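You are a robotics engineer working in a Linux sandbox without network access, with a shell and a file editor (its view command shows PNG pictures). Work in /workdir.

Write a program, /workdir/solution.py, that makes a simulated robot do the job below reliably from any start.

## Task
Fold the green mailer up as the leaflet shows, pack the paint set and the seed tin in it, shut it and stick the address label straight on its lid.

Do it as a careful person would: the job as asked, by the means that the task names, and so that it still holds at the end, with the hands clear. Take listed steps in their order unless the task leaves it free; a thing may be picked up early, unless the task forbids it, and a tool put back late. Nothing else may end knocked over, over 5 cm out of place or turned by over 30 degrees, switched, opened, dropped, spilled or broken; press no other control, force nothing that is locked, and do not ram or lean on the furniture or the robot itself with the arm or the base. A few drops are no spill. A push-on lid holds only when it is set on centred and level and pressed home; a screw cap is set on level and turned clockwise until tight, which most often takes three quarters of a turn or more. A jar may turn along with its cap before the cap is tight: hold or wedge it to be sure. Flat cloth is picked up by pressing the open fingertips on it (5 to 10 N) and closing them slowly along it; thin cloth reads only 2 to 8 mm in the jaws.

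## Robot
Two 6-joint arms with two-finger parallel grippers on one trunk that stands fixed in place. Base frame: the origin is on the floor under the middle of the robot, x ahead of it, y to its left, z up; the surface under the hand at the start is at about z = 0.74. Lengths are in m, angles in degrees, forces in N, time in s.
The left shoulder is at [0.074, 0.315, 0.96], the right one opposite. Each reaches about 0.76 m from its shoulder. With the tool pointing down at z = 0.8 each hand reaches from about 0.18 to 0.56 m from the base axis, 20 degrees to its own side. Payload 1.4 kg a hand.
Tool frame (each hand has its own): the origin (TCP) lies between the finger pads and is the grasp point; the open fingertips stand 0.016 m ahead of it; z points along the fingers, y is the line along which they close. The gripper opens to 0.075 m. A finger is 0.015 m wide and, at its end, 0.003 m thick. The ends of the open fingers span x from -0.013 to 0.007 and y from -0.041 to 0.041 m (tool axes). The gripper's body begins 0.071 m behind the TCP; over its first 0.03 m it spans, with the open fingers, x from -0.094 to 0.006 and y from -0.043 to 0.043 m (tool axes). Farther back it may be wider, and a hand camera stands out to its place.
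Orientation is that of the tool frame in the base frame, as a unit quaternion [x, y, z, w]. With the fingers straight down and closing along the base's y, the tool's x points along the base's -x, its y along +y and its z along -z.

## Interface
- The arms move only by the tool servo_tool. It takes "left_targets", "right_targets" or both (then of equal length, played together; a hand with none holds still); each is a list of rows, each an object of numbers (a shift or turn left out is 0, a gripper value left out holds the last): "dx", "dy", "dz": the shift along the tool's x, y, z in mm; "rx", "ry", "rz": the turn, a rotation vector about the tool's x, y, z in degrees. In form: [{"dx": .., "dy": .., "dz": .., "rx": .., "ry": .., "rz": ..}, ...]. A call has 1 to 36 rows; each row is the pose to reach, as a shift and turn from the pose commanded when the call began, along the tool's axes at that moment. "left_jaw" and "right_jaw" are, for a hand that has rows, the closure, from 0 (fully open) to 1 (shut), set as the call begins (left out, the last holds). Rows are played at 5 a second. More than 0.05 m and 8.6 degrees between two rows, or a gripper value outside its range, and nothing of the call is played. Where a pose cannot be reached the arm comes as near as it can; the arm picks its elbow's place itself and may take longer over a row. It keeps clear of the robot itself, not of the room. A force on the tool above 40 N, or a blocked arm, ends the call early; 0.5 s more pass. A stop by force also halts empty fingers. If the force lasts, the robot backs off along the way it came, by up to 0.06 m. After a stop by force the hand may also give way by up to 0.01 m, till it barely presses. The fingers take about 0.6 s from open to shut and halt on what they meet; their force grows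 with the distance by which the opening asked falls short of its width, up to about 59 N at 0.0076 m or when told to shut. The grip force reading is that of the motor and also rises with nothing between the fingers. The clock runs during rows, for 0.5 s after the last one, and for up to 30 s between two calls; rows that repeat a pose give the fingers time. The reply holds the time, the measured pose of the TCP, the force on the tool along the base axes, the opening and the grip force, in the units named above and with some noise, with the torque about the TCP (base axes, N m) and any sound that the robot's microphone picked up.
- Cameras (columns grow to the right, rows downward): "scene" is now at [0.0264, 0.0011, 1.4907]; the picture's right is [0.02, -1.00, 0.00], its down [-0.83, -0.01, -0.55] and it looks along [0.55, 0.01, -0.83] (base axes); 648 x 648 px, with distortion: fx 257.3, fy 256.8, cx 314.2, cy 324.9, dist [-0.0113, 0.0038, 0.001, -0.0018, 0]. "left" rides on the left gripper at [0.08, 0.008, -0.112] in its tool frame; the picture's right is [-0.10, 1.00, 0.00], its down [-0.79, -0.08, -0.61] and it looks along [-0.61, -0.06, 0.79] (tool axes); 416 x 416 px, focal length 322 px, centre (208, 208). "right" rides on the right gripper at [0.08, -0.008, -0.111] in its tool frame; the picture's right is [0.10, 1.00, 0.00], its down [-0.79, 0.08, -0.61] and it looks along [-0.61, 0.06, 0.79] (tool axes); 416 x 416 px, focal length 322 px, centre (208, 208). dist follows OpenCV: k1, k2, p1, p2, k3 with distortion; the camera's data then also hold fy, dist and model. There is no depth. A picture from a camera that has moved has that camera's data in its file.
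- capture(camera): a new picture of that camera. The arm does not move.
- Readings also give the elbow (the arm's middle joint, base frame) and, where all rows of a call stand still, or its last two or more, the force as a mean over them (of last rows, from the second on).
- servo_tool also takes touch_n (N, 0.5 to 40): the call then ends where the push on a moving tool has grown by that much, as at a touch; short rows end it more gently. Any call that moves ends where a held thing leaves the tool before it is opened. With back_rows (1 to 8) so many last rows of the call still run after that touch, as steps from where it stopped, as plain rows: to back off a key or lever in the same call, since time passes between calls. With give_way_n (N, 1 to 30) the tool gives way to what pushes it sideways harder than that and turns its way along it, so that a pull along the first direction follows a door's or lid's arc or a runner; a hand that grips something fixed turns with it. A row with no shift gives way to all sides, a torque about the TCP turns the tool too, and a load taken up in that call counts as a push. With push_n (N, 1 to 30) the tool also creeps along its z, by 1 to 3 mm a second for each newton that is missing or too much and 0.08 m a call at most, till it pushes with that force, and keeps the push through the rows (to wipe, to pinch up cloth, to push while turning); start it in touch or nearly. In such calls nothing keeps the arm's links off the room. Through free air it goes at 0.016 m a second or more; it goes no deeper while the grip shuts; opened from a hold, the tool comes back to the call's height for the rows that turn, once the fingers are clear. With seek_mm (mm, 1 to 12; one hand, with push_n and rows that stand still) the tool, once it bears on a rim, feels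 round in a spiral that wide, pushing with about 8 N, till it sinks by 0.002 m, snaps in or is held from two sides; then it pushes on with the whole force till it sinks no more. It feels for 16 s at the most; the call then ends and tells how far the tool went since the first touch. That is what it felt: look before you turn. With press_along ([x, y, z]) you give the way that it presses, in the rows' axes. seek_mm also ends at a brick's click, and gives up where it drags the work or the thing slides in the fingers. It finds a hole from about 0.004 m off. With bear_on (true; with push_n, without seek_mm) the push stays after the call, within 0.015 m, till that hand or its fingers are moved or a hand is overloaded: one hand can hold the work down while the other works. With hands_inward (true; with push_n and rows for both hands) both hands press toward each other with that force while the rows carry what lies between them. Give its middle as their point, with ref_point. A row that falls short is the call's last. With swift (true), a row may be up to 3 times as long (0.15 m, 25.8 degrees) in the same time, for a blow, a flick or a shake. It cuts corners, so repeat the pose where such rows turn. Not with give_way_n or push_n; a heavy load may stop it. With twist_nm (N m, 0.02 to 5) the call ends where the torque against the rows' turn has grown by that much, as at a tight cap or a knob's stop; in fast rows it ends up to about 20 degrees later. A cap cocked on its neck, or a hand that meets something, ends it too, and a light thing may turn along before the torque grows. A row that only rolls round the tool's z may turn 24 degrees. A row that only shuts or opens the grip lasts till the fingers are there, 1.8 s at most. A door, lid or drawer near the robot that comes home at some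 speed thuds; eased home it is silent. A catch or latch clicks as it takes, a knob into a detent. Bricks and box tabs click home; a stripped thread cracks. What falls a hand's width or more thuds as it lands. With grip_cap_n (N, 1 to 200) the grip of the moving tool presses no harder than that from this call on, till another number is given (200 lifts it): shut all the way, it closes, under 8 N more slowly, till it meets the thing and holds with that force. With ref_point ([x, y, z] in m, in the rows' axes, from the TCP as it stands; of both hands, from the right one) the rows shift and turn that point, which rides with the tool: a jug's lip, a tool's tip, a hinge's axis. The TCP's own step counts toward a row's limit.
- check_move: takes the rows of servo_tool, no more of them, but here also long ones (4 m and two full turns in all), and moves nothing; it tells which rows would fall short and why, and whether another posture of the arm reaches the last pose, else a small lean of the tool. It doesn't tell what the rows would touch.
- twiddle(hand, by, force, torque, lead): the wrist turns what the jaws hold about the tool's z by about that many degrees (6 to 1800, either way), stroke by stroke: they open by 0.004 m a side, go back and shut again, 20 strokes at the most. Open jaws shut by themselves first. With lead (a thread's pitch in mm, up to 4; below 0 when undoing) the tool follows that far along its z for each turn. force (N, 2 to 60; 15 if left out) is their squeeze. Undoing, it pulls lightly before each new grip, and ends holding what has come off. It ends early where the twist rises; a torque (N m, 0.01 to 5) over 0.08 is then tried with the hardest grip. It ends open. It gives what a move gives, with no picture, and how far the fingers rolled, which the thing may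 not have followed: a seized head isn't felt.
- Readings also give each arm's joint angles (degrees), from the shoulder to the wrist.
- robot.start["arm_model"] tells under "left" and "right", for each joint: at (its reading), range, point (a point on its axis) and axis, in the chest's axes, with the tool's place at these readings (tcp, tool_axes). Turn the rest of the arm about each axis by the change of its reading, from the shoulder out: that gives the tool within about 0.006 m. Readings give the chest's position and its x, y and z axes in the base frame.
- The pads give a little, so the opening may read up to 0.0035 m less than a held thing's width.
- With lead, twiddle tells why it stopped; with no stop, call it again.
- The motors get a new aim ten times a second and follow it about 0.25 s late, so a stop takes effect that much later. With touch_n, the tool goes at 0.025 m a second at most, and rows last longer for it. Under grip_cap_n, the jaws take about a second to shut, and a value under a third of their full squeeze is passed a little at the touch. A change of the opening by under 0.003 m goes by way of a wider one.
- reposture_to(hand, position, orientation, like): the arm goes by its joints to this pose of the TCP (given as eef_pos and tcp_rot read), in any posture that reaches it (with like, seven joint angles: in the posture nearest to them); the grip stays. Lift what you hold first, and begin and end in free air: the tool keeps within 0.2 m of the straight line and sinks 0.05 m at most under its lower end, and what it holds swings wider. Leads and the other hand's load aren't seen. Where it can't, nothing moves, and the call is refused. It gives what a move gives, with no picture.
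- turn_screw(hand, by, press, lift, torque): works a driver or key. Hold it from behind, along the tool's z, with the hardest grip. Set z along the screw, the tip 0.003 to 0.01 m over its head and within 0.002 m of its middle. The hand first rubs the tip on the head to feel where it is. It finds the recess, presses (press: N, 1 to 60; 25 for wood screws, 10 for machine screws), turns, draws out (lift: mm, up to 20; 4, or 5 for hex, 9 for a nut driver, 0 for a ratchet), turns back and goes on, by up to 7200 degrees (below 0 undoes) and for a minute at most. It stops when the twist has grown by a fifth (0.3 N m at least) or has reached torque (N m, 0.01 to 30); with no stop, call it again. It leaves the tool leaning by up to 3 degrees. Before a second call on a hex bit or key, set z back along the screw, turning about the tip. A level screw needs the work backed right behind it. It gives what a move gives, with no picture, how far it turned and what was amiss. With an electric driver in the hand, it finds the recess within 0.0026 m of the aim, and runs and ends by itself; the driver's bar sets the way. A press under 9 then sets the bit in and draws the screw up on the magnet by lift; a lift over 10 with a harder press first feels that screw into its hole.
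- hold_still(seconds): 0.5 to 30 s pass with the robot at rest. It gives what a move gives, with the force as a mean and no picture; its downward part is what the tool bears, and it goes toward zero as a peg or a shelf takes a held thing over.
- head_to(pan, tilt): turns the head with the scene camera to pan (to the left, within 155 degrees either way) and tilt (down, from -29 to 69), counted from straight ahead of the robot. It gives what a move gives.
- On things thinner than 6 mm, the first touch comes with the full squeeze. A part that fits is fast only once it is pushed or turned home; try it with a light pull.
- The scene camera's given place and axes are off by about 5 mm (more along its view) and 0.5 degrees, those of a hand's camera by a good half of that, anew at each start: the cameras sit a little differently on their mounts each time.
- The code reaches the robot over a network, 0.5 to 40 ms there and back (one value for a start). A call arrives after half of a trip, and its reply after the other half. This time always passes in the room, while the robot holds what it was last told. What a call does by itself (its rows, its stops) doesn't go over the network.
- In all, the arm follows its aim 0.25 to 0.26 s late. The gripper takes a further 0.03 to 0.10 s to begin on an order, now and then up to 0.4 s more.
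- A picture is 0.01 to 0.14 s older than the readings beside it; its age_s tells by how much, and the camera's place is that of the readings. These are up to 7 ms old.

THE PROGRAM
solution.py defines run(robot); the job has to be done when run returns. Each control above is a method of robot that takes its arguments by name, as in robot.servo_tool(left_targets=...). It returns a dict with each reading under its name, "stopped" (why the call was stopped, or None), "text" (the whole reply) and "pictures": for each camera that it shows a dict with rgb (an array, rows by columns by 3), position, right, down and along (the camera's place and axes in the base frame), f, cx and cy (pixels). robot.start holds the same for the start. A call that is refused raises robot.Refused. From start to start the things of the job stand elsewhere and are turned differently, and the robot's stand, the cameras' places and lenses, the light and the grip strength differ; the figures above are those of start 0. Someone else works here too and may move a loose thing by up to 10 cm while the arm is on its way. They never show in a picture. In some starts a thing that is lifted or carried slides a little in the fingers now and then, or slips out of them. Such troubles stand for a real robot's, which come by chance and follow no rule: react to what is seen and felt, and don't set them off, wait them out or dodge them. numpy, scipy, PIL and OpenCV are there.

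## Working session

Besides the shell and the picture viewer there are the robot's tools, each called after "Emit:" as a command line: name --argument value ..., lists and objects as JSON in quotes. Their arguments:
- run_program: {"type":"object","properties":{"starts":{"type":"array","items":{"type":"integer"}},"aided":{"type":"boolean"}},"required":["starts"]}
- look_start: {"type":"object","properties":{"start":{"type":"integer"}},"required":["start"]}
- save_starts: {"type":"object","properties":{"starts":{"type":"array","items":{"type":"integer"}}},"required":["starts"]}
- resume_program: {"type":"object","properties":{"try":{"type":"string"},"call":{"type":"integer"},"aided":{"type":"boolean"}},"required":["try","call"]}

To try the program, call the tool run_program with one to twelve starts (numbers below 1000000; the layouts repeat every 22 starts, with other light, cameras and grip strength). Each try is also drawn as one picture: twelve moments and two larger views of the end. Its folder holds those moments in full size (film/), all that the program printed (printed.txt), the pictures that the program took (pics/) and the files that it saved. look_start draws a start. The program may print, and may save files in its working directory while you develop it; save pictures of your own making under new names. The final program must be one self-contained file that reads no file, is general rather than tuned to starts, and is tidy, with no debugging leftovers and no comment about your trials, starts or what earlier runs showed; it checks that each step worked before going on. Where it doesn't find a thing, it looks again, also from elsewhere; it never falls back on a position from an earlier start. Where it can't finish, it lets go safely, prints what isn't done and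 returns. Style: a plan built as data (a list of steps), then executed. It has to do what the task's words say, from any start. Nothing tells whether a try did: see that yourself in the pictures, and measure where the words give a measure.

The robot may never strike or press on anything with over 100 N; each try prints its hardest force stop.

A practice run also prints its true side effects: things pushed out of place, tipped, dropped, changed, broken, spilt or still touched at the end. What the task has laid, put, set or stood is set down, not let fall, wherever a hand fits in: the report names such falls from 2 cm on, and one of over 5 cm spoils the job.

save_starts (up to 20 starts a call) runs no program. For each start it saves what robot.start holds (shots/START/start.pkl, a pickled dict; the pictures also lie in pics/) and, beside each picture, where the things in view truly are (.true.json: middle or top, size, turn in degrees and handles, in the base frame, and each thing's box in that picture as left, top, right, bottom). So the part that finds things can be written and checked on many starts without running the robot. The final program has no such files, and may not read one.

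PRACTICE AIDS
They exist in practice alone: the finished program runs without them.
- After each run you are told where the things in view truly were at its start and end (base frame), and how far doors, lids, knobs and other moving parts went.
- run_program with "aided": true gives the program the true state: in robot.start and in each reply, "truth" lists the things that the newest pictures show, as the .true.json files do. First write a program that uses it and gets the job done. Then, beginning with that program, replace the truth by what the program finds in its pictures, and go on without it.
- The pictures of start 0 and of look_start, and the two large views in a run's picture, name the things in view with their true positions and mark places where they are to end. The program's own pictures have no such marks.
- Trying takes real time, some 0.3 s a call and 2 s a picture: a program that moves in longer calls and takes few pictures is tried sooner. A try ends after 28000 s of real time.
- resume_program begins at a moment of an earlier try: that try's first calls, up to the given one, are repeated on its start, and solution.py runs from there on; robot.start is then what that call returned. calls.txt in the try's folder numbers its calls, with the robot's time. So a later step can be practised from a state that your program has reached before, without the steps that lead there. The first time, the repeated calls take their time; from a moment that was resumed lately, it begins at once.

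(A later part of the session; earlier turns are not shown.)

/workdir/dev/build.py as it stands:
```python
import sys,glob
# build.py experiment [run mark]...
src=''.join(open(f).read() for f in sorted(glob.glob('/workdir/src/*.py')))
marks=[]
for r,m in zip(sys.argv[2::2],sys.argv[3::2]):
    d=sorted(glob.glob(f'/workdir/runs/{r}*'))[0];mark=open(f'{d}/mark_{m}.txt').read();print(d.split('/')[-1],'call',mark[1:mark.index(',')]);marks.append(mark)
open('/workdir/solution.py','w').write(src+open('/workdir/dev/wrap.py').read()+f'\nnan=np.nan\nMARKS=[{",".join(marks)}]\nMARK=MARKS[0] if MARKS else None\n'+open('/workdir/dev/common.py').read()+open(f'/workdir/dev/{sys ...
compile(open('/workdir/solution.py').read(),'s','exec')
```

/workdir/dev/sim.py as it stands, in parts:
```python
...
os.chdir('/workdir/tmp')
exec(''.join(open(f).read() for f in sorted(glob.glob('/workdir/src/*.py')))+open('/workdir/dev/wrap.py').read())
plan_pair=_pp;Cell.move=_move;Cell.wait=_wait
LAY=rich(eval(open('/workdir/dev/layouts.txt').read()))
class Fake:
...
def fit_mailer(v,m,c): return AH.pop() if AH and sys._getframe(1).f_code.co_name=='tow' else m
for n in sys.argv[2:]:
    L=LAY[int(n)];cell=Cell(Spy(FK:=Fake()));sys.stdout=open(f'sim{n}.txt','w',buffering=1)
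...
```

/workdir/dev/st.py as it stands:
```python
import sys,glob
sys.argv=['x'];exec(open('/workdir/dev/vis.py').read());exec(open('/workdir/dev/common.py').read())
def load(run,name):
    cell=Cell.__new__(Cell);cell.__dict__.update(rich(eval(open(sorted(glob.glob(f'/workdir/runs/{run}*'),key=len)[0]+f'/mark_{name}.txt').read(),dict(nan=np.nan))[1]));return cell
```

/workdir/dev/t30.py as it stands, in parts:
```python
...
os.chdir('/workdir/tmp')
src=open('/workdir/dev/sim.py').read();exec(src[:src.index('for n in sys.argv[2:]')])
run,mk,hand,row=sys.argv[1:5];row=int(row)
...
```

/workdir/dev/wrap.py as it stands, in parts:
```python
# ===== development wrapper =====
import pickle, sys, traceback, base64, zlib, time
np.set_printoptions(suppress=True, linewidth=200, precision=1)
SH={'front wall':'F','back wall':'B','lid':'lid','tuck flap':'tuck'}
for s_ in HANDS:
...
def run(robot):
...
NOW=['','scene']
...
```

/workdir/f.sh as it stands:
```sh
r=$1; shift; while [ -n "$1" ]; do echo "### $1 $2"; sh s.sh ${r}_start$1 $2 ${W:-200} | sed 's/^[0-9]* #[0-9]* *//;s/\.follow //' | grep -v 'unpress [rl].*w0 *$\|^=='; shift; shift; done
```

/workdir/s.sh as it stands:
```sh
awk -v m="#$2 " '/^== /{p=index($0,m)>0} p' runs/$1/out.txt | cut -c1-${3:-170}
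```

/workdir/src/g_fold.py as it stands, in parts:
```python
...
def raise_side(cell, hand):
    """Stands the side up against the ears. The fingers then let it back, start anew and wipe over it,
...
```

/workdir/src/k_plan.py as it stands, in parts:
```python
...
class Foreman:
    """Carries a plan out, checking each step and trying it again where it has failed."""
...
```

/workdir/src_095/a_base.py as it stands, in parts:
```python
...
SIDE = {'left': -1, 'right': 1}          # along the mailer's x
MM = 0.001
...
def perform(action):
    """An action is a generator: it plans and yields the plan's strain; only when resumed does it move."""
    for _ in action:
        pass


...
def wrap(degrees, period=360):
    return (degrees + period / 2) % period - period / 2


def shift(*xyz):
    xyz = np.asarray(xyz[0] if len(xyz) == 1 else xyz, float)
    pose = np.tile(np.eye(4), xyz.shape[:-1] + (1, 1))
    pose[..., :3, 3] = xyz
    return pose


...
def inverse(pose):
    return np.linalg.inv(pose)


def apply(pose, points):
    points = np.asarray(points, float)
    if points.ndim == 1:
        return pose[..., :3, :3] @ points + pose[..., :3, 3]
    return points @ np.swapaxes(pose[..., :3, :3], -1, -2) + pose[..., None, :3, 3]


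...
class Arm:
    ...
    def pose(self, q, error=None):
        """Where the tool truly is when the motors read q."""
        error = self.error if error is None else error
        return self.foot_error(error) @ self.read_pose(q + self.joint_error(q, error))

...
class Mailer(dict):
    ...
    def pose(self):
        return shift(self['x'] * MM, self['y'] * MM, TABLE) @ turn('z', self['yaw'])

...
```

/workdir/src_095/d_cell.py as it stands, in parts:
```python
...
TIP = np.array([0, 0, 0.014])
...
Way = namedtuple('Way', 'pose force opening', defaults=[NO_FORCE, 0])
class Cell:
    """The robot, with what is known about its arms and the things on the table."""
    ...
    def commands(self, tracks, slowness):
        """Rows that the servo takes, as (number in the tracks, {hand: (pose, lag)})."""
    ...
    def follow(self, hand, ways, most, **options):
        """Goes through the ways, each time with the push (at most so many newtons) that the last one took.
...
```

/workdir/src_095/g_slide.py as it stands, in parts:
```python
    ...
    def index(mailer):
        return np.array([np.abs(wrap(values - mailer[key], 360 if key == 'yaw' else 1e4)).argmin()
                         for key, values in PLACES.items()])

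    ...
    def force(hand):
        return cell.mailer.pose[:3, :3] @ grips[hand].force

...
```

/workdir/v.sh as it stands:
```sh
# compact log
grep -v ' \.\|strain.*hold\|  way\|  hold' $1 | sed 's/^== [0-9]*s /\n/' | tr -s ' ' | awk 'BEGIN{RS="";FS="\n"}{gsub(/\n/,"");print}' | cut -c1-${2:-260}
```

```bash
cd /workdir; printf 'def main(cell):\n    work(cell,"roll the right")\n' > dev/rs.py; python3 dev/build.py rs 095_start81 812; python3 - <<'E'
s=open('/workdir/dev/sim.py').read()
a=s.index("exec(''.join");b=s.index("LAY=")
s=s[:a]+"""import pickle
SRC=''.join(open(f).read() for f in sorted(glob.glob('/workdir/src/*.py')));D={};exec(SRC+open('/workdir/dev/wrap.py').read(),D);rich=D['rich'];exec(SRC);NOW=['']
"""+s[b:s.index("for n in sys.argv[2:]")]+"""
L=LAY[int(sys.argv[1])];FK=Fake();cell=Cell(FK);Cell=lambda r:cell;_at=Foreman.attempt;_fo=type(cell).follow;K=[0]
def fo(s,h,w,m,**k):
    if NOW[0]=='raise_side' and len(w)==5 and K[0]<2: K[0]+=1;return _fo(s,h,[Way(shift(s.mailer.pose[:3,0]*SIDE[h]*.01)@w[0].pose)],m)
    return _fo(s,h,w,m,**k)
type(cell).follow=fo
def at(f,step):
    NOW[0]=step.action.__name__;print(step.what,K,flush=True)
    if NOW[0]=='square_walls': cell.mailer['lid']=46
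    _at(f,step)
Foreman.attempt=at
run(FK)
"""
open('/workdir/dev/simf.py','w').write(s)
E
export OMP_NUM_THREADS=1; for n in 16 15; do (timeout 900 python3 dev/simf.py $n > tmp/f$n.log 2>&1 &); done; cat > tmp/q2.py <<'E'
exec(open('/workdir/dev/st.py').read())
c=load('095_start81',888);n=[0]
def play(tr,jaws=None,**k):
    c.commands(tr,1)
    for h,t in tr.items(): c.aim[h],c.force[h]=t[-1]
c.play=play;c.unsure=set();c.wait=lambda s:0;c.joints=lambda h:c.aim[h];c.push=lambda h:c.force[h];Cell.move=_move
def fo(h,w,m):
    print([np.round(apply(inverse(c.mailer.pose)@x.pose,TIP)/MM).tolist() for x in w[-5:]])
    return Cell.follow(c,h,[Way(shift(c.mailer.pose[:3,0]*.012)@w[0].pose)] if len(w)==5 else w,m)
c.follow=fo
perform(raise_side(c,'right'));print('ok')
E
timeout 60 python3 tmp/q2.py; cat tmp/f16.log
```

```text
095_start81 call 812
[[166.0, -0.0, 57.0], [161.0, -0.0, 48.0], [138.0, 0.0, 67.0], [117.0, -0.0, 78.0], [93.0, -0.0, 82.0]]
[[84.0, -0.0, 83.0], [75.0, -0.0, 82.0], [65.0, -0.0, 77.0], [59.0, -0.0, 69.0], [59.0, 0.0, 63.0]]
[[82.0, -0.0, 87.0], [71.0, -0.0, 85.0], [61.0, -0.0, 80.0], [54.0, -0.0, 70.0], [54.0, -0.0, 62.0]]
[[80.0, -0.0, 91.0], [68.0, -0.0, 88.0], [57.0, -0.0, 81.0], [50.0, -0.0, 70.0], [50.0, 0.0, 61.0]]
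[[77.0, 0.0, 94.0], [65.0, -0.0, 90.0], [54.0, -0.0, 83.0], [46.0, -0.0, 71.0], [46.0, -0.0, 61.0]]
ok
find everything on the table [0]
calibrate the left arm [0]
calibrate the right arm [0]
prise a lid wing up [0]
```

Emit:
resume_program --try "095_start81" --call 812

```text
start 81: the program ran to its end; ended at 1537 s after 132 calls; force stops 0; side effects: none; picture: runs/096_start81/film.png
truly, at the start (base frame, m): green mailer middle [0.373, 0.099, 0.741], turned -111.0 degrees; paint set middle [0.433, 0.455, 0.758], turned -75.0 degrees; green mailer inside top [0.376, 0.098, 0.743], turned -111.0 degrees; seed tin middle [0.346, 0.431, 0.758], turned -75.0 degrees; address label middle [0.405, -0.29, 0.815], turned -69.0 degrees; label feeder middle [0.447, -0.273, 0.777], turned -69.0 degrees; green mailer left front ear middle [0.333, 0.238, 0.741], turned to -0.0 degrees (shut 90.0, open 0.0); green mailer left outer wall middle [0.417, 0.216, 0.741], turned to -0.0 degrees (shut 90.0, open 0.0); green mailer front wall middle [0.291, 0.131, 0.741], turned to 0.0 degrees (shut 90.0, open 0.0); green mailer left wall top middle [0.43, 0.249, 0.741], turned to 0.0 degrees (shut 90.0, open 0.0); green mailer left inner wall middle [0.442, 0.281, 0.741], turned to 0.0 degrees (shut 90.0, open 0.0); green mailer left back ear middle [0.495, 0.176, 0.741], turned to 0.0 degrees (shut 90.0, open 0.0); gift board middle [0.387, 0.443, 0.744], turned -75.0 degrees; green mailer right front ear middle [0.251, 0.023, 0.741], turned to -0.0 degrees (shut 90.0, open 0.0); green mailer back wall middle [0.455, 0.068, 0.741], turned to -0.0 degrees (shut 90.0, open 0.0); green mailer right inner wall middle [0.303, -0.082, 0.741], turned to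 0.0 degrees (shut 90.0, open 0.0)
truly, at the end (base frame, m): green mailer middle [0.404, 0.01, 0.741], turned -111.0 degrees; paint set middle [0.433, 0.455, 0.758], turned -75.0 degrees; green mailer inside top [0.407, 0.009, 0.743], turned -111.0 degrees; seed tin middle [0.346, 0.431, 0.758], turned -75.0 degrees; address label middle [0.405, -0.29, 0.815], turned -69.0 degrees; green mailer right lid wing middle [0.424, -0.11, 0.86], turned to 0.4 degrees (shut 90.0, open 0.0); green mailer left lid wing middle [0.491, 0.089, 0.86], turned to 17.2 degrees (shut 90.0, open 0.0); green mailer right wall top middle [0.372, -0.074, 0.805], turned to 80.5 degrees (shut 90.0, open 0.0); green mailer left wall top middle [0.435, 0.095, 0.805], turned to 89.2 degrees (shut 90.0, open 0.0); green mailer tuck flap middle [0.464, -0.012, 0.942], turned to 0.2 degrees (shut 90.0, open 0.0); green mailer left front ear middle [0.405, 0.106, 0.773], turned to 89.5 degrees (shut 90.0, open 0.0); label feeder middle [0.447, -0.274, 0.777], turned -69.0 degrees; green mailer right outer wall middle [0.371, -0.077, 0.773], turned to 89.6 degrees (shut 90.0, open 0.0); green mailer left outer wall middle [0.437, 0.098, 0.773], turned to 89.5 degrees (shut 90.0, open 0.0); green mailer left inner wall middle [0.434, 0.091, 0.774], turned to 90.2 degrees (shut 90.0, open 0.0); green mailer right inner wall middle [0.373, -0.071, 0.775], turned to 98.7 degrees (shut 90.0, open 0.0)
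truly, parts that move: green mailer left front ear turns from 90 (shut) to 0 (open) degrees: -0 at the start, -13.3 to 155.2 on the way, 89.5 at the end; green mailer left outer wall turns from 90 (shut) to 0 (open) degrees: -0 at the start, -0.1 to 90.5 on the way, 89.5 at the end; green mailer front wall turns from 90 (shut) to 0 (open) degrees: 0 at the start, 0 to 141.3 on the way, 87.1 at the end; green mailer left wall top turns from 90 (shut) to 0 (open) degrees: 0 at the start, -3.7 to 98.8 on the way, 89.2 at the end; green mailer left inner wall turns from 90 (shut) to 0 (open) degrees: 0 at the start, 0 to 111.2 on the way, 90.2 at the end; green mailer left back ear turns from 90 (shut) to 0 (open) degrees: 0 at the start, -1.2 to 143.6 on the way, 89.5 at the end; green mailer right front ear turns from 90 (shut) to 0 (open) degrees: -0 at the start, -13.3 to 142.6 on the way, 89.5 at the end; green mailer back wall turns from 90 (shut) to 0 (open) degrees: -0 at the start, -0.1 to 141.2 on the way, 88 at the end
```

```bash
cd /workdir; cat src/*.py > solution.py; d=$(ls -d runs/096*); sh v.sh $d/out.txt 300; W=100 sh f.sh 096 81 812 | grep -v '^.tow' | tail -n 30; tail -n 14 tmp/f16.log; grep -h 'While\|Error\|Not done\|mailer is' tmp/f1[56].log
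```

```text
#812 raise_side right  strain 5.4 -> slide 400 0 -110 (33s) tow [-90, 9] 2x -> 398 3 -108 seen x=399 y=3 yaw=-109 F=87 B=88 tuck=4 Lfe=90 Lbe=90 Lo=90 Lt=90 Li=180 Lw=17 Rfe=85 Rbe=85 Ri=23 | seen Rfe=91 Rbe=89 Ro=48 Rt=32 Ri=71 |
#892 roll_side right  strain 1.6  sound 1514.8 heard: click, click seen y=12 Rfe=99 Ro=91 Rt=80 Ri=177 |
### 81 812
  strain 5.4 -> slide 400 0 -110 (33s)
  tow [-90, 9] 2x -> 398 3 -108
  seen x=399 y=3 yaw=-109 F=87 B=88 tuck=4 Lfe=90 Lbe=90 Lo=90 Lt=90 Li=180 Lw=17 Rfe=85 Rbe=85 Ri=2
.press l[-52,-5,5] e[-2,-5,-2] F[-0.0,0.7,-17.0] w0 
r[238,1,9] e[1,1,0] F[-1.5,0.5,-1.4] w0 
r[214,2,26] e[4,2,-1] F[-4.2,-0.3,-1.9] w0 
r[184,-1,37] e[-2,-1,2] F[0.3,-0.5,1.1] w0 
r[174,1,57] e[1,1,-1] F[-0.9,0.0,0.5] w0 
r[148,2,77] e[1,2,0] F[-1.3,-0.4,0.2] w0 
r[121,1,86] e[0,1,-1] F[-0.2,-0.4,1.0] w0 
r[96,1,88] e[2,1,-1] F[-1.1,0.4,-1.0] w0 
r[164,-1,55] e[1,-1,-3] F[1.9,-0.6,2.5] w0 
r[162,-1,46] e[2,-1,-2] F[0.2,-0.2,0.4] w0 
r[140,1,66] e[1,1,0] F[-1.1,-0.1,-0.5] w0 
r[117,0,77] e[0,0,-1] F[-1.2,0.0,-0.4] w0 
r[95,0,81] e[2,0,-2] F[-1.7,0.0,-1.3] w0 
.raise_side l[-52,-5,5] e[-2,-5,-2] F[-0.1,0.6,-17.0] w0 
r[91,-2,80] e[6,-2,-3] F[-3.5,0.2,-3.3] w0 
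r[87,-2,76] e[12,-2,-5] F[-4.8,0.2,-7.2] w0 
r[81,-2,68] e[16,-2,-10] F[-2.0,-0.8,-7.0] w0 
r[71,-5,57] e[13,-5,-12] F[1.4,-1.2,-1.4] w0 
r[65,-3,59] e[7,-3,-4] F[-0.3,0.4,-1.8] w0 
.wait l[-52,-5,5] e[-2,-5,-2] F[-0.1,0.6,-16.9] w0 r[65,-3,59] e[7,-3,-4] F[-0.3,0.3,-1.7
.raise_side r[156,1,77] e[1,1,0] F[-0.2,0.0,-0.3] w0 
  seen Rfe=91 Rbe=89 Ro=48 Rt=32 Ri=71 |
pack the paint set [2]
fold the left lid wing in [2]
fold the right lid wing in [2]
crease the tuck flap [2]
lower the lid [2]
curl the flap under [2]
tuck the flap in [2]
square the walls [2]
tuck the flap in [2]
press the lid shut [2]
find the label [2]
stick the label on the lid [2]
press the label down [2]
The mailer is folded, packed, shut and labelled.
The mailer is folded, packed, shut and labelled.
The mailer is folded, packed, shut and labelled.
```

```bash
cd /workdir && python3 -m py_compile solution.py && echo compiled && wc -l solution.py && cat src/*.py | cmp - solution.py && echo same_as_src; grep -nE "open\(|imwrite|pickle|truth|np\.save|np\.load" solution.py | head; grep -n "^def run" solution.py
```

```text
compiled
2408 solution.py
same_as_src
2402:def run(robot):
```

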